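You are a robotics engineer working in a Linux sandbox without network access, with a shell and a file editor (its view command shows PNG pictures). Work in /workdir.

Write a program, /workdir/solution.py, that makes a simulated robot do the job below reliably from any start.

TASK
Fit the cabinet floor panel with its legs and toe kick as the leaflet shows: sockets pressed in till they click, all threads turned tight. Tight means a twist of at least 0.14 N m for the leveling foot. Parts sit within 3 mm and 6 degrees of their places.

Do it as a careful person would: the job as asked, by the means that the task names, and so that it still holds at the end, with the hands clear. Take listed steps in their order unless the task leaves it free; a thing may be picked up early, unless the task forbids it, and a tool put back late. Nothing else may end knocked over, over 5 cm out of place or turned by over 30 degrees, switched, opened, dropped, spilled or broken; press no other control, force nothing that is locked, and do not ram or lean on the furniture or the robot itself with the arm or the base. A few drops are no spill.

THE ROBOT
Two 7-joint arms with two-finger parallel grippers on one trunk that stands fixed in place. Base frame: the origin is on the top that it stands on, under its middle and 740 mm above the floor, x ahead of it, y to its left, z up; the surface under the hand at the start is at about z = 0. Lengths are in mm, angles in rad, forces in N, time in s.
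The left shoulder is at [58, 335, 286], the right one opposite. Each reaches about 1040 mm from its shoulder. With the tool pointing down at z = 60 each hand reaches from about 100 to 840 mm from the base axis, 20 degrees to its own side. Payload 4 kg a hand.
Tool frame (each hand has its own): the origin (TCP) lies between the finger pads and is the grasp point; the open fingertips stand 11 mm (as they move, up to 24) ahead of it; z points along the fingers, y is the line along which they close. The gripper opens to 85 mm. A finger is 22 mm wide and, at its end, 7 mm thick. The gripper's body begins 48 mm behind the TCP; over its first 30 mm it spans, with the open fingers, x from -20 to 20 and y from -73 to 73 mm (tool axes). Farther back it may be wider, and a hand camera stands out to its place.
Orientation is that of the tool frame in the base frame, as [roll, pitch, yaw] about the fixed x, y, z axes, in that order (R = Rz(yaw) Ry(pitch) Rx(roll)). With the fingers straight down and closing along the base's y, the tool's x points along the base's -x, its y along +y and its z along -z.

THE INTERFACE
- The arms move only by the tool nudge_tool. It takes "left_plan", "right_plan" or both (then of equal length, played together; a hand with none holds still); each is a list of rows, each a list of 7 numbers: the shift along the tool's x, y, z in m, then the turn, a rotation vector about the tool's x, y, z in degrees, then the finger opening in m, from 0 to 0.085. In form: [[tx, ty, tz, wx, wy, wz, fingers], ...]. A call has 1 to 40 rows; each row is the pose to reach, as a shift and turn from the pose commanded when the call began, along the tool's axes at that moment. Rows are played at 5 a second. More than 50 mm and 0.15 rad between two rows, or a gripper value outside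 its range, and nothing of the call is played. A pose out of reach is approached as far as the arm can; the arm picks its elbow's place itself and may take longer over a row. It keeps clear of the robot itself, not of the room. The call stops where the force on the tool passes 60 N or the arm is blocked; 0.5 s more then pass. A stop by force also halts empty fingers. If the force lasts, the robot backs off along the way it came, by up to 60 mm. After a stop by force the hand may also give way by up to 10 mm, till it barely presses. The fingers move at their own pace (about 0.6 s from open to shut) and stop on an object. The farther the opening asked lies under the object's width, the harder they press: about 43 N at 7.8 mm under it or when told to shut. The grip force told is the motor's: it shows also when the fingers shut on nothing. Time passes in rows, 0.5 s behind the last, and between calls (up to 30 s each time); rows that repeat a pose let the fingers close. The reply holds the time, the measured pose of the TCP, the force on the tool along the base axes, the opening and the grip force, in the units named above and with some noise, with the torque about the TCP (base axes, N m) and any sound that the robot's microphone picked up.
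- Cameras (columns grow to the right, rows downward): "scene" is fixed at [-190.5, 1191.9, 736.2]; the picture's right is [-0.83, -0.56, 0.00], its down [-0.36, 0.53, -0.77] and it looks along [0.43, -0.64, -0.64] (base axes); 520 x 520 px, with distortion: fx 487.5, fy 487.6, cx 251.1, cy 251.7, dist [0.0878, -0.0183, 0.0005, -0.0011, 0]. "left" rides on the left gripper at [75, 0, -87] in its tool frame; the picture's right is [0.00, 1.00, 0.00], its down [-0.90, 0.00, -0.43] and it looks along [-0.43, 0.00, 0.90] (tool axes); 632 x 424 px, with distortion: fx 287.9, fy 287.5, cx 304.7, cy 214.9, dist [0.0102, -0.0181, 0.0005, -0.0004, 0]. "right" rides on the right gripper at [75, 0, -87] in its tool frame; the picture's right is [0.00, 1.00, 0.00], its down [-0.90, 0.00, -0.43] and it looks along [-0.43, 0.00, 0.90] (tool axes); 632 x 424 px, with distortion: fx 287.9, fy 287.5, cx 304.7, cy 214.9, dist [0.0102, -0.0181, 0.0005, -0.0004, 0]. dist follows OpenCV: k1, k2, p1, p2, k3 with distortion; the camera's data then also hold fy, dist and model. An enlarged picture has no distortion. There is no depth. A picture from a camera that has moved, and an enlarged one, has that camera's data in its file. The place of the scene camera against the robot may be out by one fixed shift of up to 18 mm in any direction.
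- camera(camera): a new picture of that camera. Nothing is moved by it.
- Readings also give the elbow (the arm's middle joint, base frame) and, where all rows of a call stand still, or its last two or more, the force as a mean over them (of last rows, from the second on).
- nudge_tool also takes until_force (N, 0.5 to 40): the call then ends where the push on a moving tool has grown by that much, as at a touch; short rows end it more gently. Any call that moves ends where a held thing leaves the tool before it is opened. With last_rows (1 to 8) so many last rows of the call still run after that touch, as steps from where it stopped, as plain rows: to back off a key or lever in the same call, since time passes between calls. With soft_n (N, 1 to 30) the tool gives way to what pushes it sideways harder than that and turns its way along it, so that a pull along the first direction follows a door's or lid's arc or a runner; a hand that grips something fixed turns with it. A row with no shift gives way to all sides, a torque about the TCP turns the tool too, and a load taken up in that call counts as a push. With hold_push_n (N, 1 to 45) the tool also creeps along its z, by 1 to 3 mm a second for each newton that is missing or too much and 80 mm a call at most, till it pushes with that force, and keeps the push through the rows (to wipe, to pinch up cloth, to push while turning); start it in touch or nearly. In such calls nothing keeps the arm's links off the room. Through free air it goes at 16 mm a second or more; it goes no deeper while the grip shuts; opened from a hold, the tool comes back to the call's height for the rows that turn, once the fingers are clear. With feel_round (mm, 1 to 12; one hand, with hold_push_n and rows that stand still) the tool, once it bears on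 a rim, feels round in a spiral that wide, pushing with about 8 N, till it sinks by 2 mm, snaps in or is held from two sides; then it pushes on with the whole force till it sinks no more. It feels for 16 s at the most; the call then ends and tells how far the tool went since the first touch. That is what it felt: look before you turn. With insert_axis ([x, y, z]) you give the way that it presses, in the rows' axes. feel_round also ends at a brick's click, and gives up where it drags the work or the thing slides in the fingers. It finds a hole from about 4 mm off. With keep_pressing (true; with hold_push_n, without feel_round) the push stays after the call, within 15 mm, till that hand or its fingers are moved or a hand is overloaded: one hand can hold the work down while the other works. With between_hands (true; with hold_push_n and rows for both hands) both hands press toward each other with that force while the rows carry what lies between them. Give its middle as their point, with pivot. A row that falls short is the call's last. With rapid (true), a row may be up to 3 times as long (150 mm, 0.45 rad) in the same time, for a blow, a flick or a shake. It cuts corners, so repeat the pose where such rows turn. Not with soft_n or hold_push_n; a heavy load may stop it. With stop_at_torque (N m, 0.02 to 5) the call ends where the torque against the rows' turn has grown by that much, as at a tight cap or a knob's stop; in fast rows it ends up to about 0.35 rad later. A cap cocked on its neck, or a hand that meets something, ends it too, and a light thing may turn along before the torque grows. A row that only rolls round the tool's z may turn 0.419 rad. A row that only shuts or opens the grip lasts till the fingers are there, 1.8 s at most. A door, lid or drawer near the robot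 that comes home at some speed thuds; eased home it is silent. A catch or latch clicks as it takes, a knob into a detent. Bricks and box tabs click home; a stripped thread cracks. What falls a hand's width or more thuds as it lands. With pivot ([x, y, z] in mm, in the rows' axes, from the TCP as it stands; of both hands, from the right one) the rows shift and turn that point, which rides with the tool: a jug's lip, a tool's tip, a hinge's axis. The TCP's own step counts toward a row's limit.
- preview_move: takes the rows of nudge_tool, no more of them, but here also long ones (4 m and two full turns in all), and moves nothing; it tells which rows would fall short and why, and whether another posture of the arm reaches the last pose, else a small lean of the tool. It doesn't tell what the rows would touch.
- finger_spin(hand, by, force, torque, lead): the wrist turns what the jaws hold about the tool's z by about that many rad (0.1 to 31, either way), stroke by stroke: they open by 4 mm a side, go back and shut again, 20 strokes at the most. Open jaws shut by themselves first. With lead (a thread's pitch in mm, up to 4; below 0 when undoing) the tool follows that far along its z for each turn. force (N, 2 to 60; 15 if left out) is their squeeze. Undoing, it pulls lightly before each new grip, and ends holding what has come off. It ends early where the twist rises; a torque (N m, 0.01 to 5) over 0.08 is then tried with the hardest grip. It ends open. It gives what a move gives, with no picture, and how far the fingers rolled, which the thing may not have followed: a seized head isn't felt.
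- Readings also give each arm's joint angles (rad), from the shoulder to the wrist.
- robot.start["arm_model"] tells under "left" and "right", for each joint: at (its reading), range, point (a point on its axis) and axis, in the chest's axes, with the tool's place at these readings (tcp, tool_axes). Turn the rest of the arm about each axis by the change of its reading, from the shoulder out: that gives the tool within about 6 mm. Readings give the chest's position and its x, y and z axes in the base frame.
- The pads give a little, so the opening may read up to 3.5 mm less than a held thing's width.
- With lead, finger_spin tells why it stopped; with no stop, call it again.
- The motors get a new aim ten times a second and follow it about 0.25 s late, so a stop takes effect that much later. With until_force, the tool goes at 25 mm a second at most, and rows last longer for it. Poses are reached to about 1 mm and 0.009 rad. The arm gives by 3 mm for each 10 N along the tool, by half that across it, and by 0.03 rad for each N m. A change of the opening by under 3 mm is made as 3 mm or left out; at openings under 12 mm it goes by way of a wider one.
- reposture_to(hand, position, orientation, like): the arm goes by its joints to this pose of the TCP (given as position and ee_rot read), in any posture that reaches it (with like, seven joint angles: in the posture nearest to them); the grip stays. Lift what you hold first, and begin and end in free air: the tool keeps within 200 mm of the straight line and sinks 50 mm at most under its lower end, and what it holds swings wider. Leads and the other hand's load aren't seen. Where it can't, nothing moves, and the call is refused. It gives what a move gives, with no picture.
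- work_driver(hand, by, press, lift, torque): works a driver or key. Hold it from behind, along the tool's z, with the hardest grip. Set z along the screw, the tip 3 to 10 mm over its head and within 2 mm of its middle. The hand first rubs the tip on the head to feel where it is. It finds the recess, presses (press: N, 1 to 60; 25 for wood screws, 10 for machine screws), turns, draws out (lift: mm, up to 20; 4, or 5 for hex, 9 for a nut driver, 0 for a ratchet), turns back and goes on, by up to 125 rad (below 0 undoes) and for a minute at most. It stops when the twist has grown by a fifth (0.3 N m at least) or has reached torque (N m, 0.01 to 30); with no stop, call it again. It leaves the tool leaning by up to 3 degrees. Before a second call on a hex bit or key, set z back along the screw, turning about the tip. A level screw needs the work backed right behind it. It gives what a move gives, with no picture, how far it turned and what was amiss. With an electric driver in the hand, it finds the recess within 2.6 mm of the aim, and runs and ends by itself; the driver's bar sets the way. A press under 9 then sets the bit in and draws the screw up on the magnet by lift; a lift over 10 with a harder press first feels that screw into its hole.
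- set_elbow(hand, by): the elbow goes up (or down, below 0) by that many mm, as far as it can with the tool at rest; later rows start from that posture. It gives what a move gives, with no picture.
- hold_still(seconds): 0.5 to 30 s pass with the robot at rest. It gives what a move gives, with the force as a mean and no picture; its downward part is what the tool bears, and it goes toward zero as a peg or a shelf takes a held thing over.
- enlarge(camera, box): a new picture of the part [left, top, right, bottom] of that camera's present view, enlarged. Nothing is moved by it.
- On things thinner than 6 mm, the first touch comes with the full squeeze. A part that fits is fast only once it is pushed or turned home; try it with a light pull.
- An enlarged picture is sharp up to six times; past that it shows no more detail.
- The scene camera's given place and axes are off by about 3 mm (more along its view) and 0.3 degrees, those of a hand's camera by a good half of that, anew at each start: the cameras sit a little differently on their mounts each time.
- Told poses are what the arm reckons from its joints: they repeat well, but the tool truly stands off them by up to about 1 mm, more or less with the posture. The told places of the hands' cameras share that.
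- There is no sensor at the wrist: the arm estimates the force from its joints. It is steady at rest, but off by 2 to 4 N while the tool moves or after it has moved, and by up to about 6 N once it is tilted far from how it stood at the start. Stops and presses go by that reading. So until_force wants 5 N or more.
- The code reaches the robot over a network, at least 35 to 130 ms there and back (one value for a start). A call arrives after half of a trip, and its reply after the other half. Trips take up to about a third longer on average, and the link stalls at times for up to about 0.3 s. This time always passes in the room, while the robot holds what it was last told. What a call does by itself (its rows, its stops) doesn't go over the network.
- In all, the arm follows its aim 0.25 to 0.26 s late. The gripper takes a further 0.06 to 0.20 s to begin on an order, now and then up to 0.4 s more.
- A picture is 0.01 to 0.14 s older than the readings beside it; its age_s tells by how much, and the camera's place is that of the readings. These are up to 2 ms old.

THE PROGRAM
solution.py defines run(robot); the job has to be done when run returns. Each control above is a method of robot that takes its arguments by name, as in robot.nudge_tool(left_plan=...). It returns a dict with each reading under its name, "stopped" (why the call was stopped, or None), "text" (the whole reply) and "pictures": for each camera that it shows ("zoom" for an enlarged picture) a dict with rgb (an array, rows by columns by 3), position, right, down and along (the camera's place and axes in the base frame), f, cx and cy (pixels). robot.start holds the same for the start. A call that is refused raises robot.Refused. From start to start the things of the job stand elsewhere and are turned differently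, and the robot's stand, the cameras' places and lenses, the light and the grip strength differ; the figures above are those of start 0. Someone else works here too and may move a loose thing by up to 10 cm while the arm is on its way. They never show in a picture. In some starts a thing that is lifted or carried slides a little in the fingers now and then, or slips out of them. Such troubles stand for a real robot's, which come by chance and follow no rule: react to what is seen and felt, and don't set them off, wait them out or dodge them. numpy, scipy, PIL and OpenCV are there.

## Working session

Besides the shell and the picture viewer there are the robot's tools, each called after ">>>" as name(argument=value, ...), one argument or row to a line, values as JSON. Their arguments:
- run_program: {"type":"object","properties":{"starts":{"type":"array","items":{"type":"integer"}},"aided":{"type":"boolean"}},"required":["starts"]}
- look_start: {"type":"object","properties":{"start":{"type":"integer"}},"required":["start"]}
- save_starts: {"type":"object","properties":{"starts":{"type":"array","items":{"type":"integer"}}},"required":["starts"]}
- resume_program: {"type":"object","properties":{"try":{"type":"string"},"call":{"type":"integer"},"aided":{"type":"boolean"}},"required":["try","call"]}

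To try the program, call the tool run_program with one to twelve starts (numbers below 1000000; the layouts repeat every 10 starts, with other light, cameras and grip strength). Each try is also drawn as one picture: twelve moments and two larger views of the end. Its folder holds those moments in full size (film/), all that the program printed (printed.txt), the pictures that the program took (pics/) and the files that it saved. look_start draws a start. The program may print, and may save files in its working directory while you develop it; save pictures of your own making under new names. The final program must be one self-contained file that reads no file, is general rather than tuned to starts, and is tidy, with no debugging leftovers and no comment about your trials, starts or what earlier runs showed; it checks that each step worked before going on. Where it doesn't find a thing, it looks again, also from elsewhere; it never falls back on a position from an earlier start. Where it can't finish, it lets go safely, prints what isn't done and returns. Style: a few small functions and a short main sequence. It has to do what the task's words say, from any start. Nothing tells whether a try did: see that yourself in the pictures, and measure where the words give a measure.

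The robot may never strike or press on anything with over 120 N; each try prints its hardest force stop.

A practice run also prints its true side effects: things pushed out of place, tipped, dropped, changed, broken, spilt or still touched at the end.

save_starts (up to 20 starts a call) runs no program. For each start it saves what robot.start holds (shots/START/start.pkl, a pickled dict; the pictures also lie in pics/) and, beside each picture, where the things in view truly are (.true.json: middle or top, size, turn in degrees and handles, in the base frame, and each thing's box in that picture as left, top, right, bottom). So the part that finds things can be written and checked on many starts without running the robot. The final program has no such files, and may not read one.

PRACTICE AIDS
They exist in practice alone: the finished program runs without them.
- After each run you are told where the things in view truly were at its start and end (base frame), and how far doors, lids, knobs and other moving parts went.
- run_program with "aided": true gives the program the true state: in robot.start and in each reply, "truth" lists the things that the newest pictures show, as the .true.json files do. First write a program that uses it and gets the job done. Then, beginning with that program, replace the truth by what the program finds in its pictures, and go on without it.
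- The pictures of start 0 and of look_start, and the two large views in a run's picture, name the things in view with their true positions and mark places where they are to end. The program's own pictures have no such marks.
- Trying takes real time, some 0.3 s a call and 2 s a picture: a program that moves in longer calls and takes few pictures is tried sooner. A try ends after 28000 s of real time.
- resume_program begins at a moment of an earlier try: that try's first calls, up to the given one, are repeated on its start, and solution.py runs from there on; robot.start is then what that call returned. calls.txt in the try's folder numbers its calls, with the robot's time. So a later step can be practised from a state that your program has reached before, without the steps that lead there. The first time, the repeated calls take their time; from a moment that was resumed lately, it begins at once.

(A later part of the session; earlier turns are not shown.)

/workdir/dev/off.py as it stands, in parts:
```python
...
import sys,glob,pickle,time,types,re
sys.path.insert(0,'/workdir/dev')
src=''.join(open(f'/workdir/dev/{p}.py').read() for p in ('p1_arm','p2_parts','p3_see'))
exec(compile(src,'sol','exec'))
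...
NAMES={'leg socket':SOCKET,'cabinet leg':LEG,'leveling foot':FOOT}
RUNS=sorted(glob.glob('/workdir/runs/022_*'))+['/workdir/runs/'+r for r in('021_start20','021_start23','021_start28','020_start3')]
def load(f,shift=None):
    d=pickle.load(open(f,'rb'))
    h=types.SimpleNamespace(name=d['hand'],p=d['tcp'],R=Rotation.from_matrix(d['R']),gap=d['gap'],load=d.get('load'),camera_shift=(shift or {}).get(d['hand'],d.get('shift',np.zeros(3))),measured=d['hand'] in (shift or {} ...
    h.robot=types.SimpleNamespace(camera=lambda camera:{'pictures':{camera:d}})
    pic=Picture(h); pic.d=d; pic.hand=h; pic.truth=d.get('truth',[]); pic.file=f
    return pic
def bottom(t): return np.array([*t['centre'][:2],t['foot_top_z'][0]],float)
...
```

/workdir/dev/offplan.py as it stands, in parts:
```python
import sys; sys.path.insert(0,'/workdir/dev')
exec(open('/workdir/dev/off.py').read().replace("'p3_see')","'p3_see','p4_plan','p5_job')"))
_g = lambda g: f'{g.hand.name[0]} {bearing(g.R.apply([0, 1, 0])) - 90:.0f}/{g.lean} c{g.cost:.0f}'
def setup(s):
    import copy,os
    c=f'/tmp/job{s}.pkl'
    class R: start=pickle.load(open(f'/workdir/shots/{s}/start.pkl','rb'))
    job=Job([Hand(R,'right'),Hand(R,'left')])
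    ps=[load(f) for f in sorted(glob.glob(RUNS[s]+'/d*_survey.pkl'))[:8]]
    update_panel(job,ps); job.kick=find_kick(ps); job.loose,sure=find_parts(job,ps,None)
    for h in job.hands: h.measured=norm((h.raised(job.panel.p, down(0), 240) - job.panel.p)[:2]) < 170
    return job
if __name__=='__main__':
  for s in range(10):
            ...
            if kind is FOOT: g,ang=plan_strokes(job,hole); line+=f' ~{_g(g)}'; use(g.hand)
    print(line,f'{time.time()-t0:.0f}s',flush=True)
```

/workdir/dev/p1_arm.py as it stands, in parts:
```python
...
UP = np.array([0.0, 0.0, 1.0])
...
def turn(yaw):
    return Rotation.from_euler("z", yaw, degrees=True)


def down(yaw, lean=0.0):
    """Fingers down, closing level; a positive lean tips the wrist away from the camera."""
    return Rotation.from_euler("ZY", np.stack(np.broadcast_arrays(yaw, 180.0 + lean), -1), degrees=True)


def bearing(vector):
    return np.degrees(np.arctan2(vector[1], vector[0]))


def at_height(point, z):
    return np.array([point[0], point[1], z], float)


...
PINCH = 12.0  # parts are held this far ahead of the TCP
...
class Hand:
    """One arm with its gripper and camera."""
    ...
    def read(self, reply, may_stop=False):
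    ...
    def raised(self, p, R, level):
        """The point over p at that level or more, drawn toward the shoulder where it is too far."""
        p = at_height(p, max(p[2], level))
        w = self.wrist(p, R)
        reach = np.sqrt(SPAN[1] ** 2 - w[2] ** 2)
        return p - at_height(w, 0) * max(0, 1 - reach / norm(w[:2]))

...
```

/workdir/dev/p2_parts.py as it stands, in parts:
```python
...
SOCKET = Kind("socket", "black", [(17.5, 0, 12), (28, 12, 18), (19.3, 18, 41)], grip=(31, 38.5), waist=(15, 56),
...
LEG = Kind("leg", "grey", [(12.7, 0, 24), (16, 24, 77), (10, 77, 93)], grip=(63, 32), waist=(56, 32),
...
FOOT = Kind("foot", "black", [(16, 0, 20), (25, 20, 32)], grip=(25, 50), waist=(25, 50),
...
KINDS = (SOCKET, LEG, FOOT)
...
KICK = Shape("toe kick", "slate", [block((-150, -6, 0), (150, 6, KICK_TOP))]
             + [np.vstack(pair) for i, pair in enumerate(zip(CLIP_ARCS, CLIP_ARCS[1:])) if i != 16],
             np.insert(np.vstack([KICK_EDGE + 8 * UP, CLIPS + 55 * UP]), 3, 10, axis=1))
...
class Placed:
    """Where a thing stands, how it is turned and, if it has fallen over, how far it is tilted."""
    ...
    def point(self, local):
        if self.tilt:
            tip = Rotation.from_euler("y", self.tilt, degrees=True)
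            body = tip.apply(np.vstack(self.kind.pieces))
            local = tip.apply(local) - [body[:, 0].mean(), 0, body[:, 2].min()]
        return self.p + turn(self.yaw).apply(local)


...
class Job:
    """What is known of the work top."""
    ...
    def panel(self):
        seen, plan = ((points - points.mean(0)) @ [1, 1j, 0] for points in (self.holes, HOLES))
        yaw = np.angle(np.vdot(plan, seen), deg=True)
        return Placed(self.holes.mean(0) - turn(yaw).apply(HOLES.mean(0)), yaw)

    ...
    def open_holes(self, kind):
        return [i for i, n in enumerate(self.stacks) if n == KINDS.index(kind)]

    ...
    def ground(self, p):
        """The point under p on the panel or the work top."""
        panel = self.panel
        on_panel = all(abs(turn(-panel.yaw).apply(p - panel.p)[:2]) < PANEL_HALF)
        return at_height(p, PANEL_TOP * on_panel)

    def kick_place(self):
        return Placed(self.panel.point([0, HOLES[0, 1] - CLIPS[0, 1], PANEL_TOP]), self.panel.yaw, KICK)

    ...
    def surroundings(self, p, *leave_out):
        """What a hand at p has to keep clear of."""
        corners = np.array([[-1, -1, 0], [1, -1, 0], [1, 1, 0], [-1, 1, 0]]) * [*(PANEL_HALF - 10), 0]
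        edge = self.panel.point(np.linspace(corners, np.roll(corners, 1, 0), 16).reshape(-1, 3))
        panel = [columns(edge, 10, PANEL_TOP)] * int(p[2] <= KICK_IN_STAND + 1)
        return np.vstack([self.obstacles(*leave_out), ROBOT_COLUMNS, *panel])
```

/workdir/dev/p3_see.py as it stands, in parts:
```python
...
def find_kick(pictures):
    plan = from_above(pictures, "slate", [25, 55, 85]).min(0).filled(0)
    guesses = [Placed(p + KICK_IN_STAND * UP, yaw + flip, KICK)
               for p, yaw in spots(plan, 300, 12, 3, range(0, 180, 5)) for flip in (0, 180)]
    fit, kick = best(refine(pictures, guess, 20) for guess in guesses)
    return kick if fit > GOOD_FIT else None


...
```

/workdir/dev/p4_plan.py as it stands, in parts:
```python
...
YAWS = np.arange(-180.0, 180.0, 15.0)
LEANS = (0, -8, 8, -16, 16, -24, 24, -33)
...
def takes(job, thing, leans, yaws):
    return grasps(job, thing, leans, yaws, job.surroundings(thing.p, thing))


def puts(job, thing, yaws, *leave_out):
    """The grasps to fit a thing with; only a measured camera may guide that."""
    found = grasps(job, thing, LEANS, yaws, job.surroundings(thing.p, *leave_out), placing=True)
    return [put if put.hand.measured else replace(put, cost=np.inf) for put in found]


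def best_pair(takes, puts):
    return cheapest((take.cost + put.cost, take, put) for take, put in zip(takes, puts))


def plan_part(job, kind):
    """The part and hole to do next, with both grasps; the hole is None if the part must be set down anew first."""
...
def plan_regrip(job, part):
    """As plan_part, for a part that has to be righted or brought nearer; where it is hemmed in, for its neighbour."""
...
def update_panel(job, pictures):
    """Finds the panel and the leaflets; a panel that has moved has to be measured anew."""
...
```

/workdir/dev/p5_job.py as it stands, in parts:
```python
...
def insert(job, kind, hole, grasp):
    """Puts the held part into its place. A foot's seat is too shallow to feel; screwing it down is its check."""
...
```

```bash
cd /workdir; cat > dev/offdrop.py <<'EOF'
import sys,os,copy; sys.path.insert(0,'/workdir/dev')
exec(open('/workdir/dev/off.py').read().replace("'p3_see')","'p3_see','p4_plan','p5_job')"))
_g = lambda g: f'{g.hand.name[0]} {bearing(g.R.apply([0, 1, 0])) - 90:.0f}/{g.lean} c{g.cost:.0f}'
def setup(s):
    c=f'/workdir/dev/layout{s}.pkl'
    class R: start=pickle.load(open(f'/workdir/shots/{s}/start.pkl','rb'))
    job=Job([Hand(R,'right'),Hand(R,'left')])
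    if not os.path.exists(c):
        ps=[load(f) for f in sorted(glob.glob(RUNS[s]+'/d*_survey.pkl'))[:8]]
        update_panel(job,ps); k=find_kick(ps)
        T={(t['name'],tuple(t['centre'])):t for p in ps for t in p.truth}.values()
        pickle.dump((job.holes,job.leaflets,k.p,k.yaw,[(t['name'],bottom(t)) for t in T if t['name'] in NAMES]),open(c,'wb'))
    job.holes,job.leaflets,kp,ky,parts=pickle.load(open(c,'rb'))
    job.kick=Placed(kp,ky,KICK); job.loose=[Placed(at_height(p,0),0,NAMES[n]) for n,p in parts]
    for h in job.hands: h.measured=norm((h.raised(job.panel.p, down(0), 240) - job.panel.p)[:2]) < 170
    return job
def outcome(part,take,rest):
    Rp=turn(part.yaw)*Rotation.from_euler('y',part.tilt,degrees=True)
    ax=(rest.R*take.R.inv()*Rp).apply(UP); t=np.degrees(np.arccos(np.clip(ax[2],-1,1)))
    pinch=rest.p+PINCH*rest.R.apply(UP)
    return t,Placed(job.ground(pinch),bearing(ax),part.kind,min(part.kind.rests,key=lambda s:abs(s-t)))
def free(job,part):
    ob=job.surroundings(part.p)
    pts=np.array([part.point([0,0,z]) for r,b,t in part.kind.steps for z in(b+3,t-3)]); rs=np.repeat([r for r,b,t in part.kind.steps],2)
    if part.kind is not LEG or not part.tilt: pts=part.p[None]; rs=np.array([max(rs)])
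    return (norm(ob[:,None,:2]-pts[:,:2],axis=-1)-ob[:,2:3]-rs).min()
if __name__=='__main__':
  for s in map(int,sys.argv[1].split(',')):
    rng=np.random.default_rng(s); job=setup(s)
    for kind in KINDS:
        if kind is FOOT: job.kick=job.kick_place(); job.kick_fitted=True
        for i in range(4):
            part,hole,a,b=plan_part(job,kind); job.loose.remove(part); job.vacant.append(part.p)
            if hole is None: hole=job.open_holes(kind)[0]
            keep=list(job.loose),list(job.vacant)
            for k in range(int(sys.argv[2])):
                for _ in range(200):
                    f=rng.random(); p=job.ground(part.p*(1-f)+job.holes[hole]*f+rng.normal(0,55,3))
                    q=Placed(p,rng.uniform(0,360),kind,rng.choice({SOCKET:[0,109,109,180],LEG:[90],FOOT:[0,66,66,180]}[kind]))
                    if free(job,q)>0: break
                line=f'{s} {kind.name}{i} {q.p[:2].round()} z{q.p[2]:.0f} y{q.yaw:.0f} t{q.tilt} gap{free(job,q):.0f}:'; job.loose.append(q); t0=time.time()
                try:
                    for n in range(7):
                        if q.tilt==0:
                            others=[o for o in job.loose if o.kind is kind and o is not q]
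                            way=[best_pair(takes(job,q,LEANS,YAWS),puts(job,Placed(at_height(job.holes[j],kind.seat),kind=kind),YAWS,j))[0] for j in job.open_holes(kind)]
                            if np.isfinite(min(way)): break
                        thing,_,take,rest=plan_regrip(job,q)
                        t,new=outcome(thing,take,rest); job.loose.remove(thing); job.loose.append(new)
                        line+=f" [{'' if thing is q else 'NB '}{_g(take)} > {_g(rest)} t{t:.0f}]"
                        if thing is q: q=new
                    else: line+=' LOOP'
                except GiveUp: line+=' GIVEUP'
                print(line,f'{time.time()-t0:.0f}s',flush=True)
                job.loose,job.vacant=list(keep[0]),list(keep[1])
            job.stacks[hole]+=1
EOF
(timeout 560 python dev/offdrop.py 0,1,2,3,4 2 > /tmp/d1.txt 2>&1 &  timeout 560 python dev/offdrop.py 5,6,7,8,9 2 > /tmp/d2.txt 2>&1; wait); cat /tmp/d1.txt /tmp/d2.txt > /tmp/d.txt; wc -l /tmp/d.txt; head -12 /tmp/d.txt; grep -c "GIVEUP\|LOOP" /tmp/d.txt; grep "GIVEUP\|LOOP" /tmp/d.txt | cut -c1-220 | head -40
```

```text
240 /tmp/d.txt
0 socket0 [290. 640.] z19 y293 t109 gap53: [l -247/-40 c22 > l -180/70 c62 t1] 1s
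0 socket0 [346. 581.] z19 y294 t180 gap35: [l -30/-40 c20 > l -180/30 c45 t110] [l -180/-20 c15 > l -180/70 c62 t19] 2s
0 socket1 [-87. 778.] z0 y63 t0 gap169: 0s
0 socket1 [142. 766.] z0 y45 t180 gap2: [l -30/-40 c44 > l -180/30 c45 t110] [l -180/-20 c15 > l -180/70 c62 t19] 2s
0 socket2 [348. 785.] z0 y359 t180 gap10: [l -60/-30 c42 > l -180/40 c50 t110] [l -180/-30 c20 > l -180/70 c62 t9] 2s
0 socket2 [341. 675.] z19 y49 t180 gap18: [l 90/-20 c13 > l -180/50 c56 t110] [l -180/-30 c20 > l -180/70 c62 t9] 2s
0 socket3 [303. 550.] z19 y320 t0 gap42: 0s
0 socket3 [201. 507.] z19 y121 t180 gap78: [l -165/-40 c16 > l -180/30 c45 t110] [l -180/-30 c20 > l -180/70 c62 t9] 2s
0 leg0 [467. 296.] z0 y166 t90 gap2: [NB l 90/0 c16 > l -135/0 c0 t0] [NB l -195/0 c0 > l -90/0 c17 t0] [NB l -195/0 c0 > l -210/0 c20 t0] GIVEUP 7s
0 leg0 [276. 552.] z19 y262 t90 gap26: [r -98/40 c22 > r -255/-40 c28 t10] 2s
0 leg1 [386. 296.] z0 y264 t90 gap8: [r 84/-10 c66 > r -60/70 c47 t10] 2s
0 leg1 [376. 320.] z0 y24 t90 gap31: [l -156/0 c10 > l -180/0 c31 t90] [l -180/-20 c16 > l -180/70 c57 t0] 4s
33
0 leg0 [467. 296.] z0 y166 t90 gap2: [NB l 90/0 c16 > l -135/0 c0 t0] [NB l -195/0 c0 > l -90/0 c17 t0] [NB l -195/0 c0 > l -210/0 c20 t0] GIVEUP 7s
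0 leg2 [407. 641.] z0 y93 t90 gap17: GIVEUP 2s
0 leg3 [286. 399.] z19 y328 t90 gap13: GIVEUP 2s
1 socket1 [463. 522.] z0 y280 t109 gap16: GIVEUP 1s
1 leg0 [367.   1.] z19 y242 t90 gap7: GIVEUP 2s
1 foot1 [215. -97.] z0 y360 t66 gap21: [NB l -225/-10 c4 > l -180/-10 c4 t0] GIVEUP 8s
1 foot2 [228. -84.] z0 y191 t66 gap5: GIVEUP 4s
1 foot3 [326. -93.] z0 y205 t66 gap13: GIVEUP 4s
2 leg2 [ 258. -178.] z0 y353 t90 gap4: [NB r -180/0 c0 > r -135/0 c0 t0] GIVEUP 7s
2 foot3 [ 356. -201.] z0 y169 t66 gap20: GIVEUP 4s
3 socket3 [307. 230.] z0 y159 t109 gap15: GIVEUP 2s
3 leg2 [445. -68.] z19 y202 t90 gap4: GIVEUP 3s
3 foot1 [214.  13.] z0 y235 t66 gap4: GIVEUP 4s
3 foot3 [ 202. -143.] z0 y312 t66 gap20: GIVEUP 5s
4 socket1 [404.  45.] z19 y339 t180 gap70: [r -45/30 c18 > r -225/-40 c58 t110] [l -225/0 c0 > l -225/0 c40 t109] [l -225/0 c0 > l -225/0 c40 t109] [l -225/0 c0 > l -225/0 c40 t109] [l -225/0 c0 > l -225/0 c40 t109] [l -
4 leg2 [ 218. -163.] z0 y266 t90 gap12: [NB l -210/0 c12 > l -255/0 c0 t0] [NB l -165/-10 c10 > l -165/-10 c21 t0] [NB l -240/0 c1 > l -240/0 c15 t0] [NB l -240/0 c1 > l -240/0 c15 t0] [NB l -240/0 c1 > l -240/0 c15 t0] 
4 leg2 [ 355. -149.] z19 y103 t90 gap9: [NB r -225/0 c3 > r -135/0 c1 t0] [NB l -255/0 c0 > l -255/0 c0 t0] [NB l -255/0 c0 > l -255/0 c0 t0] [NB l -255/0 c0 > l -255/0 c0 t0] [NB l -255/0 c0 > l -255/0 c0 t0] [NB l -255
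4 leg3 [203. -44.] z0 y305 t90 gap4: GIVEUP 3s
5 foot0 [ 545. -280.] z0 y174 t66 gap7: [NB r 90/0 c7 > r -150/0 c0 t0] GIVEUP 7s
6 socket0 [444. 148.] z19 y243 t180 gap34: [r -15/-40 c20 > r -45/30 c78 t110] [r -45/0 c5 > r -45/0 c65 t109] [r -45/0 c5 > r -45/0 c65 t109] [r -45/0 c5 > r -45/0 c65 t109] [r -45/0 c5 > r -45/0 c65 t109] [r -45/0 c5 >
6 socket0 [447. 244.] z19 y3 t109 gap31: [r -177/10 c10 > r -45/10 c69 t109] [r -45/0 c5 > r -45/0 c65 t109] [r -45/0 c5 > r -45/0 c65 t109] [r -45/0 c5 > r -45/0 c65 t109] [r -45/0 c5 > r -45/0 c65 t109] [r -45/0 c5 > r
7 socket3 [180. 418.] z0 y108 t109 gap13: GIVEUP 1s
7 leg2 [440.  55.] z19 y66 t90 gap1: [NB l -225/0 c1 > l -210/0 c0 t0] GIVEUP 6s
7 leg3 [ 84. -24.] z0 y263 t90 gap8: [NB l 75/-10 c10 > l -195/-10 c4 t0] GIVEUP 6s
7 leg3 [182.   8.] z0 y338 t90 gap3: [NB l -255/0 c0 > l -210/0 c0 t0] GIVEUP 6s
8 leg3 [472. 286.] z0 y286 t90 gap8: [NB l -240/0 c0 > l -165/0 c0 t0] GIVEUP 5s
8 foot3 [135. 300.] z0 y196 t180 gap8: GIVEUP 4s
9 socket1 [394. 123.] z19 y172 t109 gap17: GIVEUP 1s
9 socket2 [219. 126.] z0 y288 t109 gap5: GIVEUP 2s
9 leg0 [ 452. -300.] z0 y201 t90 gap30: [NB r -150/0 c0 > r -135/0 c0 t0] [r -159/0 c7 > r -90/10 c71 t100] [l -90/0 c4 > l -90/0 c64 t90] [l -90/0 c4 > l -90/0 c64 t90] [l -90/0 c4 > l -90/0 c64 t90] [l -90/0 c4 > l -90
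9 leg1 [ 338. -158.] z19 y205 t90 gap5: [NB r -165/0 c0 > r -135/0 c0 t0] [NB r -135/0 c0 > r -135/0 c0 t0] [NB r -135/0 c0 > r -135/0 c0 t0] [NB r -135/0 c0 > r -135/0 c0 t0] [NB r -135/0 c0 > r -135/0 c0 t0] [NB r -135
9 leg1 [297. -82.] z19 y174 t90 gap4: GIVEUP 2s
9 leg3 [215.  14.] z0 y71 t90 gap9: GIVEUP 3s
```

```bash
cd /workdir; ls; ls dev; cat dev/build.sh; cat dev/p1_arm.py; cat dev/p2_parts.py
```

```text
dev
dev_old1
dev_old2
m.png
m2.png
pics
runs
shots
solution.py
start0
base.py
build.sh
ed.py
layout0.pkl
layout1.pkl
layout2.pkl
layout3.pkl
layout4.pkl
layout5.pkl
layout6.pkl
layout7.pkl
layout8.pkl
layout9.pkl
mont.py
off.py
offdrop.py
offplan.py
offsurvey.py
p1_arm.py
p2_parts.py
p3_see.py
p3_stub.py
p4_plan.py
p5_job.py
p9_log.py
rect.py
showpk.py
stats.py
t1.py
x_tilt.py
#!/bin/bash
cd /workdir
case $1 in
 stub) cat dev/p1_arm.py dev/p2_parts.py dev/p3_stub.py dev/p4_plan.py dev/p5_job.py dev/p9_log.py > solution.py;;
 dev) cat dev/p1_arm.py dev/p2_parts.py dev/p3_see.py dev/p4_plan.py dev/p5_job.py dev/p9_log.py > solution.py;;
 final) cat dev/p1_arm.py dev/p2_parts.py dev/p3_see.py dev/p4_plan.py dev/p5_job.py > solution.py;;
esac
python -c "import ast;ast.parse(open('solution.py').read())" && wc -l solution.py
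"""Fits a cabinet floor panel with its sockets, legs, toe kick and leveling feet.

Lengths are in mm and angles in degrees, in the robot's base frame, unless a name says otherwise.
"""
from contextlib import suppress
from dataclasses import dataclass, field, replace
from itertools import product

import cv2
import numpy as np
from numpy.linalg import norm
from scipy import ndimage
from scipy.optimize import least_squares, linear_sum_assignment
from scipy.spatial.transform import Rotation

UP = np.array([0.0, 0.0, 1.0])


class Retry(Exception):
    """A step did not work out; the job goes on from a fresh look."""


class GiveUp(Exception):
    """The job cannot be finished."""


def turn(yaw):
    return Rotation.from_euler("z", yaw, degrees=True)


def down(yaw, lean=0.0):
    """Fingers down, closing level; a positive lean tips the wrist away from the camera."""
    return Rotation.from_euler("ZY", np.stack(np.broadcast_arrays(yaw, 180.0 + lean), -1), degrees=True)


def bearing(vector):
    return np.degrees(np.arctan2(vector[1], vector[0]))


def at_height(point, z):
    return np.array([point[0], point[1], z], float)


# ---------------------------------------------------------------- the arms

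SHOULDER = np.array([60.0, 330.0, 286.0])
UPPER_ARM, FOREARM, WRIST = 421.0, 314.5, 309.5
SPAN = (256.0, 724.0)  # usable distance from shoulder to wrist
PINCH = 12.0  # parts are held this far ahead of the TCP
FLIP = Rotation.from_euler("z", np.pi)


class Hand:
    """One arm with its gripper and camera."""

    def __init__(self, robot, name):
        self.robot, self.name = robot, name
        self.side = 1 if name == "left" else -1
        self.shoulder = SHOULDER * [1, self.side, 1]
        self.signs = np.array([-self.side, 1, self.side, 1, self.side, 1, self.side])
        self.opening = 85.0
        self.load = None  # what is held, as balls (x, y, z, radius) in the tool frame
        self.taken_with = None  # the grasp with which that was picked up
        self.camera_shift = np.zeros(3)  # the camera's mounting error in the tool frame
        self.measured = False  # whether that error has been measured
        self.parked = False
        self.clicked = False
        self.read(robot.start)

    def read(self, reply, may_stop=False):
        self.p = np.array(reply[f"{self.name}_position"], float)
        self.R = Rotation.from_euler("xyz", reply[f"{self.name}_ee_rot"])
        self.q = np.array(reply[f"{self.name}_joint angles"], float)
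        self.gap = reply[f"{self.name}_finger_gap"]
        self.push = reply[f"{self.name}_wrist_force"][2]
        self.stopped = reply.get("stopped") is not None
        self.clicked |= "snap" in reply.get("text", "")
        if "left the tool" in reply.get("text", "") and self.load is not None:
            self.load = None
            raise Retry("a part slipped out of the fingers")
        if self.stopped and not may_stop:
            raise Retry(f"the {self.name} arm was stopped on its way")

    def play(self, shifts, turns, may_stop=False, **options):
        rows = [[*map(float, s / 1000), *map(float, t), self.opening / 1000] for s, t in zip(shifts, turns)]
        self.parked = False
        self.read(self.robot.nudge_tool(**{f"{self.name}_plan": rows}, **options), may_stop)

    def move(self, p=None, R=None, opening=None, step=40.0, **options):
        """Goes in a straight line, by `step` a row."""
        shift = np.zeros(3) if p is None else self.R.inv().apply(p - self.p)
        spin = np.zeros(3) if R is None else (self.R.inv() * R).as_rotvec(degrees=True)
        self.opening = self.opening if opening is None else float(np.clip(opening, 0, 85))
        rows = int(np.clip(np.ceil(max(norm(shift) / step, norm(spin) / 8)), 1, 40))
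        share = np.arange(1, rows + 1)[:, None] / rows
        self.play(share * shift, share * spin, **options)

    def press(self, force, rows, **options):
        """Pushes straight down on the spot."""
        still = np.zeros((rows, 3))
        self.play(still, still, may_stop=True, hold_push_n=force, insert_axis=self.R.inv().apply(-UP).tolist(), **options)

    def jump(self, p, R, splits=2):
        """Goes by the joints, into the elbow-up posture; in two halves where that is refused."""
        self.parked, goal = False, self.joints(p, R)
        try:
            self.read(self.robot.reposture_to(hand=self.name, position=p.tolist(), like=goal.tolist(),
                                              orientation=R.as_euler("xyz").tolist()))
        except self.robot.Refused:
            if not splits:
                raise Retry(f"the {self.name} arm found no way") from None
            self.jump(*self.poses((self.q + goal) / 2), splits - 1)
            self.jump(p, R, splits - 1)

    def wrist(self, p, R):
        return p - WRIST * R.apply(UP) - self.shoulder

    def joints(self, p, R):
        """Elbow-up joint angles (rad) for one pose or many."""
        w = self.wrist(p, R)
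        span = norm(w, axis=-1)
        swing = np.arctan2(w[..., 1], w[..., 0])
        bend = np.arccos(np.clip((span ** 2 - UPPER_ARM ** 2 - FOREARM ** 2) / (2 * UPPER_ARM * FOREARM), -1, 1))
        lift = np.arccos(w[..., 2] / span) - np.arctan2(FOREARM * np.sin(bend), UPPER_ARM + FOREARM * np.cos(bend))
        m = (Rotation.from_euler("ZY", np.stack([swing, lift + bend], -1)).inv() * R * FLIP).as_matrix()
        wrist = (np.arctan2(m[..., 1, 2], m[..., 0, 2]), np.arccos(np.clip(m[..., 2, 2], -1, 1)),
                 np.arctan2(m[..., 2, 1], -m[..., 2, 0]))
        return np.stack([swing, lift, 0 * lift, bend, *wrist], -1) * self.signs

    def poses(self, q):
        """The tool's pose for one set of joint angles or many."""
        q = q * self.signs
        upper = Rotation.from_euler("ZY", q[..., 0:2])
        fore = upper * Rotation.from_euler("ZY", q[..., 2:4])
        tool = fore * Rotation.from_euler("ZYZ", q[..., 4:7]) * FLIP
        return self.shoulder + UPPER_ARM * upper.apply(UP) + FOREARM * fore.apply(UP) + WRIST * tool.apply(UP), tool

    def strain(self, p, R):
        """How awkward poses are for this arm; infinite out of reach."""
        w, q = self.wrist(p, R), np.abs(self.joints(p, R))
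        span = norm(w, axis=-1)
        fine = ((SPAN[0] < span) & (span < SPAN[1]) & (norm(w[..., :2], axis=-1) > 160) & (q[..., 0] < 2.4)
                & (q[..., 4] < 1.6) & (0.2 < q[..., 5]) & (q[..., 5] < 1.95) & (q[..., 6] < 2.7))
        return np.where(fine, q[..., 6] ** 2 + 3 * q[..., 4] ** 2 + np.maximum(0, span - 560) / 25, np.inf)

    def raised(self, p, R, level):
        """The point over p at that level or more, drawn toward the shoulder where it is too far."""
        p = at_height(p, max(p[2], level))
        w = self.wrist(p, R)
        reach = np.sqrt(SPAN[1] ** 2 - w[2] ** 2)
        return p - at_height(w, 0) * max(0, 1 - reach / norm(w[:2]))

    def hull(self, opening):
        """The hand as balls (x, y, z, radius) in the tool frame."""
        fingers = [(0, s * y, z, r) for s in (-1, 1)
                   for y, z, r in ((opening / 2 + 2, 9, 11), (opening / 2 + 7, -16, 14), (50, -56, 22))]
        body = [(0, 0, -75, 36), (0, 0, -125, 45), (0, 0, -185, 50), (0, 0, -250, 50), (0, 0, -310, 50)]
        return np.array(fingers + body + [(80, 0, -98, 28), (55, 0, -170, 35)], float)


def clearance(balls, p, R, columns):
    """For each pose, the least distance from the tool's balls to upright columns (x, y, radius, top)."""
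    centres = np.reshape(p, (-1, 1, 3)) + balls[:, :3] @ R.as_matrix().reshape(-1, 3, 3).transpose(0, 2, 1)
    columns = columns[norm(columns[:, None, :2] - np.reshape(p, (-1, 3))[:, :2], axis=-1).min(1) < 400]
    beside = norm(centres[:, :, None, :2] - columns[:, :2], axis=-1) - columns[:, 2]
    above = centres[:, :, None, 2] - columns[:, 3]
    distance = np.hypot(np.maximum(beside, 0), np.maximum(above, 0)).min(2, initial=400)
    return (np.minimum(distance, centres[:, :, 2] + 20) - balls[:, 3]).min(1)


# ---------------------------------------------------------------- the parts

def rod(radius, bottom, top):
    """Points on both rims of an upright cylinder."""
    angles = np.linspace(0, 2 * np.pi, 32, endpoint=False)
    return np.array([(radius * np.cos(a), radius * np.sin(a), z) for z in (bottom, top) for a in angles])


def block(low, high):
    return np.array(list(product(*zip(low, high))), float)


@dataclass(eq=False)
class Shape:
    """How a thing looks: its colour and its convex pieces, with the origin in the middle of its underside."""
    name: str
    colour: str
    pieces: list
    balls: np.ndarray = None  # its bulk when it is carried, as (x, y, z, radius)
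    bore: np.ndarray = None  # the rim of a deep hole in its top


class Kind(Shape):
    """A round part."""

    def __init__(self, name, colour, steps, grip, waist, rim, seat, rests, wobble, poises=(), bore=None):
        balls = np.array([(0, 0, (bottom + top) / 2, radius) for radius, bottom, top in steps])
        super().__init__(name, colour, [rod(*step) for step in steps], balls, bore)
        self.steps = steps  # (radius, bottom, top) of each cylinder
        self.hold, self.width = grip  # the height at which it is gripped, and its width there
        self.waist, self.girth = waist  # the same when it has fallen over
        self.rim, self.seat = rim, seat  # the height of its bottom on the rim of its place, and in it
        self.rests, self.wobble = rests, wobble  # the tilts at which it rests, and from how far off it finds them
        self.tilts = rests + poises  # those and the ones at which it may balance


SOCKET = Kind("socket", "black", [(17.5, 0, 12), (28, 12, 18), (19.3, 18, 41)], grip=(31, 38.5), waist=(15, 56),
              rim=19, seat=8, rests=(0, 109, 180), wobble=22, poises=(49,), bore=rod(13, 41, 41))
LEG = Kind("leg", "grey", [(12.7, 0, 24), (16, 24, 77), (10, 77, 93)], grip=(63, 32), waist=(56, 32),
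           rim=49, seat=25, rests=(0, 90), wobble=12)
FOOT = Kind("foot", "black", [(16, 0, 20), (25, 20, 32)], grip=(25, 50), waist=(25, 50),
            rim=118, seat=113, rests=(0, 66, 180), wobble=22, poises=(90,))
KINDS = (SOCKET, LEG, FOOT)
FOOT_TRAVEL, FOOT_TOP, PITCH = 14.0, 131.5, 3.5

# The panel's y runs from its front to its back; the first two holes are the front ones.
PANEL_TOP, PANEL_HALF, LABEL = 19.0, np.array([150.0, 120]), np.array([0.0, -62, 0])
HOLES = np.array([[-105.0, -66, 0], [105, -66, 0], [-105, 76, 0], [105, 76, 0]])
HOLE = Shape("hole", "shade", [rod(17.7, 0, 0)])

# The toe kick's x runs along the board, its y toward the clips.
KICK_THICKNESS, KICK_TOP, KICK_HOLD, KICK_IN_STAND = 12.0, 92.0, 72.0, 3.0
KICK_RIM = 59.0  # how far over its place the clips meet the legs' tops
KICK_EDGE = np.linspace([-145, 0, 0], [145, 0, 0], 15)
CLIPS = np.array([[-105.0, 38, 0], [105, 38, 0]])
CLIP_ARCS = [rod(2.3, 40, 52) + clip + turn(a).apply([0, -18.7, 0]) for clip in CLIPS for a in range(-120, 121, 15)]
KICK = Shape("toe kick", "slate", [block((-150, -6, 0), (150, 6, KICK_TOP))]
             + [np.vstack(pair) for i, pair in enumerate(zip(CLIP_ARCS, CLIP_ARCS[1:])) if i != 16],
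             np.insert(np.vstack([KICK_EDGE + 8 * UP, CLIPS + 55 * UP]), 3, 10, axis=1))


@dataclass(eq=False)
class Placed:
    """Where a thing stands, how it is turned and, if it has fallen over, how far it is tilted."""
    p: np.ndarray
    yaw: float = 0.0
    kind: Shape = None
    tilt: float = 0.0

    def point(self, local):
        if self.tilt:
            tip = Rotation.from_euler("y", self.tilt, degrees=True)
            body = tip.apply(np.vstack(self.kind.pieces))
            local = tip.apply(local) - [body[:, 0].mean(), 0, body[:, 2].min()]
        return self.p + turn(self.yaw).apply(local)


def columns(points, radius, top):
    points = np.reshape(points, (-1, 3))
    return np.column_stack([points[:, :2], np.broadcast_to(radius, len(points)), np.broadcast_to(top, len(points))])


ROBOT_COLUMNS = np.array([[60.0, 330, 48, 700], [60, -330, 48, 700], [0, 0, 62, 700]])


@dataclass
class Job:
    """What is known of the work top."""
    hands: list
    holes: np.ndarray = None  # where each hole was last seen
    kick: Placed = None
    loose: list = field(default_factory=list)
    vacant: list = field(default_factory=list)  # spots that parts were taken from
    leaflets: np.ndarray = None  # as columns
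    stacks: list = field(default_factory=lambda: [0] * 4)  # how many parts each hole has
    tight: set = field(default_factory=set)
    kick_fitted: bool = False
    begun: bool = False  # from then on, parts may have fallen

    @property
    def panel(self):
        seen, plan = ((points - points.mean(0)) @ [1, 1j, 0] for points in (self.holes, HOLES))
        yaw = np.angle(np.vdot(plan, seen), deg=True)
        return Placed(self.holes.mean(0) - turn(yaw).apply(HOLES.mean(0)), yaw)

    def wanted(self, kind):
        return sum(n <= KINDS.index(kind) for n in self.stacks)

    def missing(self):
        return [kind for kind in KINDS if sum(part.kind is kind for part in self.loose) < self.wanted(kind)]

    def open_holes(self, kind):
        return [i for i, n in enumerate(self.stacks) if n == KINDS.index(kind)]

    def station(self, hole, p):
        """What shows on top at a hole that lies at p."""
        if not self.stacks[hole]:
            return Placed(at_height(p, PANEL_TOP), kind=HOLE)
        kind = KINDS[self.stacks[hole] - 1]
        return Placed(at_height(p, kind.seat - FOOT_TRAVEL * (hole in self.tight)), kind=kind)

    def ground(self, p):
        """The point under p on the panel or the work top."""
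        panel = self.panel
        on_panel = all(abs(turn(-panel.yaw).apply(p - panel.p)[:2]) < PANEL_HALF)
        return at_height(p, PANEL_TOP * on_panel)

    def kick_place(self):
        return Placed(self.panel.point([0, HOLES[0, 1] - CLIPS[0, 1], PANEL_TOP]), self.panel.yaw, KICK)

    def obstacles(self, *leave_out):
        """All that stands up, as columns; things and hole numbers can be left out."""
        parts = [part for part in self.loose if part not in leave_out]
        parts += [Placed(at_height(self.holes[i], kind.seat), kind=kind)
                  for i, n in enumerate(self.stacks) if i not in leave_out for kind in KINDS[:n]]
        found = [self.leaflets]
        found += [columns(part.point([0, 0, (bottom + top) / 2]), radius, part.point(piece)[:, 2].max())
                  for part in parts for (radius, bottom, top), piece in zip(part.kind.steps, part.kind.pieces)]
        if self.kick is not None and self.kick not in leave_out:
            top = self.kick.p[2] + KICK_TOP
            found += [columns(self.kick.point(KICK_EDGE), 8, top), columns(self.kick.point(CLIPS), 21, top - 40)]
        return np.vstack(found)

    def surroundings(self, p, *leave_out):
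        """What a hand at p has to keep clear of."""
        corners = np.array([[-1, -1, 0], [1, -1, 0], [1, 1, 0], [-1, 1, 0]]) * [*(PANEL_HALF - 10), 0]
        edge = self.panel.point(np.linspace(corners, np.roll(corners, 1, 0), 16).reshape(-1, 3))
        panel = [columns(edge, 10, PANEL_TOP)] * int(p[2] <= KICK_IN_STAND + 1)
        return np.vstack([self.obstacles(*leave_out), ROBOT_COLUMNS, *panel])
```

```bash
cd /workdir; cat dev/p3_see.py
```

```text
# ---------------------------------------------------------------- seeing

def ramp(values, low, high):
    return np.clip((values - low) / (high - low), 0, 1)


def colour_maps(rgb):
    """For each colour of the job, how well every pixel fits it; all is measured against the wooden top."""
    colour = np.log(cv2.GaussianBlur(rgb.astype(np.float32), (0, 0), 0.7) + 4)
    warmth = colour[..., 0] - colour[..., 2]
    wood = (0.33 < warmth) & (warmth < 0.85) & (colour[..., 1] > np.median(colour[..., 1]))
    red, light, blue = np.moveaxis(colour - np.median(colour[wood], axis=0), -1, 0)
    cool, green = blue - red, light - red
    neutral = ramp(green, 0.5, 0.35) * ramp(cool, 0.95, 0.75)
    dull = ramp(1.5 * cool - light, 0.4, 1.1)
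    return {"black": dull * ramp(light, -0.25, -0.6) * ramp(cool, 1.2, 0.9) + ramp(light, -1.4, -2.2),
            "grey": ramp(cool, 0.15, 0.4) * ramp(light, -1.0, -0.55) * ramp(light, 0.35, 0.18) * neutral,
            "slate": dull * ramp(light, 0.0, -0.25) * ramp(green, 0.8, 0.6),
            "blue": ramp(cool, 0.6, 1.0) * ramp(light, -0.9, -0.6) * ramp(green - cool, -0.1, -0.3),
            "paper": ramp(abs(cool), 0.08, 0.2) * ramp(cool, 1.3, 1.0),
            "shade": -2 * light}


class Picture:
    """What a hand's camera sees now."""

    def __init__(self, hand):
        data = hand.robot.camera(camera=hand.name)["pictures"][hand.name]
        lens = np.array([[data["f"], 0, data["cx"]], [0, data["fy"], data["cy"]], [0, 0, 1]])
        self.focus, self.matrix = data["f"], lens @ np.array([data["right"], data["down"], data["along"]])
        self.origin = data["position"] + hand.R.apply(hand.camera_shift)
        self.maps = colour_maps(cv2.undistort(data["rgb"], lens, np.array(data["dist"])))
        hidden = np.zeros(data["rgb"].shape[:2], np.uint8)
        hidden[-35:] = 1
        inner, tip = hand.gap / 2, 26 - hand.gap ** 2 / 550
        finger = np.vstack([block((-12, inner, tip), (12, inner + 12, tip)), block((-22, inner, -48), (22, 90, -48))])
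        for side in (-1, 1):
            outline = self.pixels(hand.p + hand.R.apply(finger * [1, side, 1]))
            cv2.fillConvexPoly(hidden, cv2.convexHull(np.int32(outline)), 1)
        self.clear = np.float32(ndimage.binary_erosion(hidden == 0, iterations=6))
        self.R = hand.R

    def pixels(self, points):
        rays = (points - self.origin) @ self.matrix.T
        return rays[..., :2] / np.maximum(rays[..., 2:], 1)

    def point(self, pixel, z):
        """What the pixel shows at height z."""
        ray = np.linalg.solve(self.matrix, [*pixel, 1])
        return self.origin + ray * (z - self.origin[2]) / ray[2]

    def slant(self, point):
        return norm((point - self.origin)[:2]) / (self.origin - point)[2]

    def shows(self, point):
        column, row = np.int32(self.pixels(point))
        return 0 <= row < self.clear.shape[0] and 0 <= column < self.clear.shape[1] and self.clear[row, column]


def silhouette(picture, thing, border):
    """How the thing would look in the picture, and the corner of that patch."""
    outlines = [(picture.pixels(thing.point(piece)), 1.0) for piece in thing.kind.pieces]
    if thing.kind.bore is not None and not thing.tilt:
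        outlines.append((picture.pixels(thing.point(thing.kind.bore)), 1.8))
    extent = np.clip(np.vstack([outline for outline, _ in outlines]), -50, np.add(picture.clear.shape[::-1], 50))
    corner = np.floor(extent.min(0)) - border
    width, height = np.int32(extent.max(0) + border + 1 - corner)
    patch = np.zeros((4 * height, 4 * width), np.float32)
    for outline, shade in outlines:
        cv2.fillConvexPoly(patch, cv2.convexHull(np.int32(4 * (outline - corner) + 2)), shade)
    return cv2.resize(patch, (width, height), interpolation=cv2.INTER_AREA), corner


def slopes(image, blur):
    return np.dstack(np.gradient(cv2.GaussianBlur(image, (0, 0), blur)))


def summit(values):
    """The place of the highest value, to a fraction of a step."""
    top = np.array(np.unravel_index(values.argmax(), values.shape))
    near = np.abs(np.indices(values.shape).T - top).max(-1).T < 5
    return np.array(ndimage.center_of_mass(near * (np.maximum(values - 0.85 * values.max(), 0) + 1e-9)))


def locate(picture, thing, reach):
    """Slides a thing's outline over the picture, by up to `reach`; gives the fit (0 to 1) and the thing's place."""
    middle = thing.point(np.vstack(thing.kind.pieces)).mean(0)
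    scale = picture.focus / norm(middle - picture.origin)
    blur, margin = max(1.0, 1.1 * scale), int(reach * scale) + 3
    patch, corner = silhouette(picture, thing, int(3 * blur + 1))
    size = np.add(patch.shape[::-1], 2 * margin)
    image, clear = (cv2.getRectSubPix(whole, size, corner - margin + (size - 1) / 2)
                    for whole in (picture.maps[thing.kind.colour], picture.clear))
    outline, edges = slopes(patch, blur), slopes(image, blur) * clear[..., None]
    fits = cv2.matchTemplate(edges, outline, cv2.TM_CCORR)
    best = summit(fits)
    under = tuple(slice(start, start + length) for start, length in zip(np.int32(best + 0.5), patch.shape))
    wanted = (outline ** 2).sum(-1)
    wanted = max((wanted * clear[under]).sum(), (0.4 if thing.kind is KICK else 0.9) * wanted.sum(), 1e-6)
    found = (edges[under] ** 2)[cv2.GaussianBlur(patch, (0, 0), blur) > 0.03].sum()
    moved = picture.point(picture.pixels(middle) + best[::-1] - margin, middle[2]) - middle
    return fits.max() / np.sqrt(wanted * (found + 0.1 * wanted)), replace(thing, p=thing.p + moved)


def best(results):
    return max(results, key=lambda result: result[0], default=(0, None))


def confirm(pictures, thing, reach):
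    """Locates a thing in the nearest pictures that show it; the fit counts only as far as they agree."""
    views = sorted((view for view in pictures if view.shows(thing.p)), key=lambda view: view.slant(thing.p))
    views = views[:1] + [view for view in views[1:3] if view.slant(thing.p) < 0.75]
    if not views:
        return 0, thing
    for reach in (reach, 2):
        found = sorted((locate(view, thing, reach) for view in views), key=lambda result: -result[0])[:2]
        thing = replace(thing, p=np.mean([seen.p for _, seen in found], axis=0))
    return np.mean([fit for fit, _ in found]), thing


def refine(pictures, thing, reach):
    """As confirm, and finds the yaw too where the thing shows one."""
    fit, thing = confirm(pictures, thing, reach)
    for step in (8, 4, 2, 1, 0.5) if thing.kind is KICK or thing.tilt % 180 else ():
        turned = [confirm(pictures, replace(thing, yaw=thing.yaw + by), reach) for by in (-step, step)]
        fit, thing = best([(fit, thing)] + turned)
    return fit, thing


CELL = 4.0
GROUND = np.stack(np.meshgrid(np.arange(-60, 740, CELL), np.arange(-1100, 1100, CELL), 0, indexing="ij"), -1)[:, :, 0]
STEEP_ROWS = 280  # the part of a picture that looks nearly straight down
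CLOSE_FIT, GOOD_FIT, NEAR_FIT, SURE_FIT = 0.38, 0.45, 0.55, 0.62


def from_above(pictures, colour, heights):
    """Per picture and height, that colour's map laid over the ground, masked where it does not show."""
    layers = []
    for picture, z in product(pictures, heights):
        image = np.where(picture.clear, np.minimum(picture.maps[colour], 1), np.nan)[:STEEP_ROWS]
        where = np.float32(picture.pixels(GROUND + z * UP))
        layers.append(cv2.remap(image, where, None, cv2.INTER_NEAREST, borderValue=np.nan))
    return np.ma.masked_invalid(layers)


def spots(plan, length, width, count, yaws=(0,), slack=12, least=0.15):
    """The places and yaws at which a patch of that size stands out most from what is around it."""
    half = int((length / 2 + 30) / CELL)
    x, y = np.mgrid[-half:half + 1, -half:half + 1] * CELL
    contrasts = []
    for yaw in yaws:
        offset = (x + 1j * y) * np.exp(-1j * np.radians(yaw))
        outside = np.maximum(abs(offset.real) - length / 2, abs(offset.imag) - width / 2)
        patch, ring = (-24 < outside) & (outside <= 0), (slack < outside) & (outside < slack + 16)
        contrasts.append(cv2.filter2D(plan, -1, patch / patch.sum() - ring / ring.sum(),
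                                      borderType=cv2.BORDER_REPLICATE))
    contrast = np.max(contrasts, axis=0)
    peaks = np.argwhere((contrast == ndimage.maximum_filter(contrast, int(max(width, 36) / CELL))) & (contrast > least))
    peaks = sorted(map(tuple, peaks), key=lambda peak: -contrast[peak])[:count]
    return [(GROUND[peak], yaws[np.argmax([layer[peak] for layer in contrasts])]) for peak in peaks]


def fit_panel(job, pictures, guess, reach):
    """Fits the hole pattern; gives how many holes agree, where they are, and the camera's error."""
    seen = []
    for picture, hole in product(pictures, range(4)):
        station = job.station(hole, guess.point(HOLES[hole]))
        if picture.shows(station.p):
            fit, found = locate(picture, station, reach)
            seen += [(hole, picture, found.p)] * int(fit > GOOD_FIT)

    def misses(x):
        holes, errors = Placed(at_height(x, 0), x[2]).point(HOLES), [x[3:] / 20]
        for hole, picture, p in seen:
            shift, ray = picture.R.apply(x[3:]), p - picture.origin
            errors.append(at_height(p + shift - ray * shift[2] / ray[2], 0) - holes[hole])
        return np.concatenate(errors)

    x = least_squares(misses, [*guess.p[:2], guess.yaw, 0, 0, 0], loss="soft_l1").x
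    agreeing = {hole for (hole, _, _), miss in zip(seen, misses(x).reshape(-1, 3)[1:]) if norm(miss) < 4}
    return len(agreeing), Placed(at_height(x, 0), x[2]).point(HOLES), x[3:]


def find_panel(job, pictures):
    guesses = [] if job.holes is None else [job.panel]
    plan = from_above(pictures, "blue", [PANEL_TOP]).mean(0).filled(0)
    for (p, yaw), flip in product(spots(plan, 130, 30, 8, range(0, 180, 5)), (0, 180)):
        guesses.append(Placed(p - turn(yaw + flip).apply(LABEL), yaw + flip))
    count, holes, _ = best([(0, None, None)] + [fit_panel(job, pictures, guess, 18) for guess in guesses])
    return holes if count >= 3 else None


def find_leaflets(job, pictures):
    """The leaflets that stand behind the work and lean away from it, as columns."""
    plan = from_above(pictures, "paper", [3]).min(0).filled(0.5)
    depths, widths = (grid.ravel() for grid in np.mgrid[-91:97:20, -205:206:20.5])
    found = [columns(p + turn(yaw - 90).apply(np.column_stack([depths, widths, 0 * depths])), 7,
                     np.minimum(190 + 1.8 * depths, 265))
             for p, yaw in spots(plan, 420, 193, 8, range(81, 100, 3), slack=0, least=0.32)
             if p[0] > job.panel.p[0] + 100]
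    return np.vstack(found) if found else None


def find_kick(pictures):
    plan = from_above(pictures, "slate", [25, 55, 85]).min(0).filled(0)
    guesses = [Placed(p + KICK_IN_STAND * UP, yaw + flip, KICK)
               for p, yaw in spots(plan, 300, 12, 3, range(0, 180, 5)) for flip in (0, 180)]
    fit, kick = best(refine(pictures, guess, 20) for guess in guesses)
    return kick if fit > GOOD_FIT else None


def recognise(pictures, kinds, p, fallen):
    """The part that fits best at p; one that has fallen over has to fit clearly better than a standing one."""
    poses = [best(confirm(pictures, Placed(p, yaw, kind, tilt), 25) for yaw in range(0, 360 if tilt % 180 else 1, 20))
             for kind in kinds for tilt in (kind.tilts if fallen else [0])]
    poses = [refine(pictures, part, 5) if fit > CLOSE_FIT else (fit, part) for fit, part in poses]
    return max(poses, key=lambda pose: pose[0] - 0.03 * bool(pose[1].tilt))


def guess_parts(job, pictures):
    """All that looks like a missing part, best fit first; one that was dropped may also sit in its place."""
    taken, guesses = np.vstack([job.obstacles(), ROBOT_COLUMNS]), []
    for colour, heights, size in (("black", [15, 28], 40), ("grey", [25, 50, 80], 20)):
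        kinds = [kind for kind in job.missing() if kind.colour == colour]
        for p, _ in spots(from_above(pictures, colour, heights).mean(0).filled(0), size, size, 40 * bool(kinds)):
            if (norm(taken[:, :2] - p[:2], axis=1) - taken[:, 2]).min() > 3:
                guesses.append(recognise(pictures, kinds, job.ground(p), job.begun))
    guesses += [confirm(pictures, Placed(at_height(job.holes[i], kind.seat), kind=kind), 5)
                for kind in job.missing() for i in job.open_holes(kind) if job.begun]
    return sorted((guess for guess in guesses if guess[0] > GOOD_FIT), key=lambda guess: -guess[0])
```

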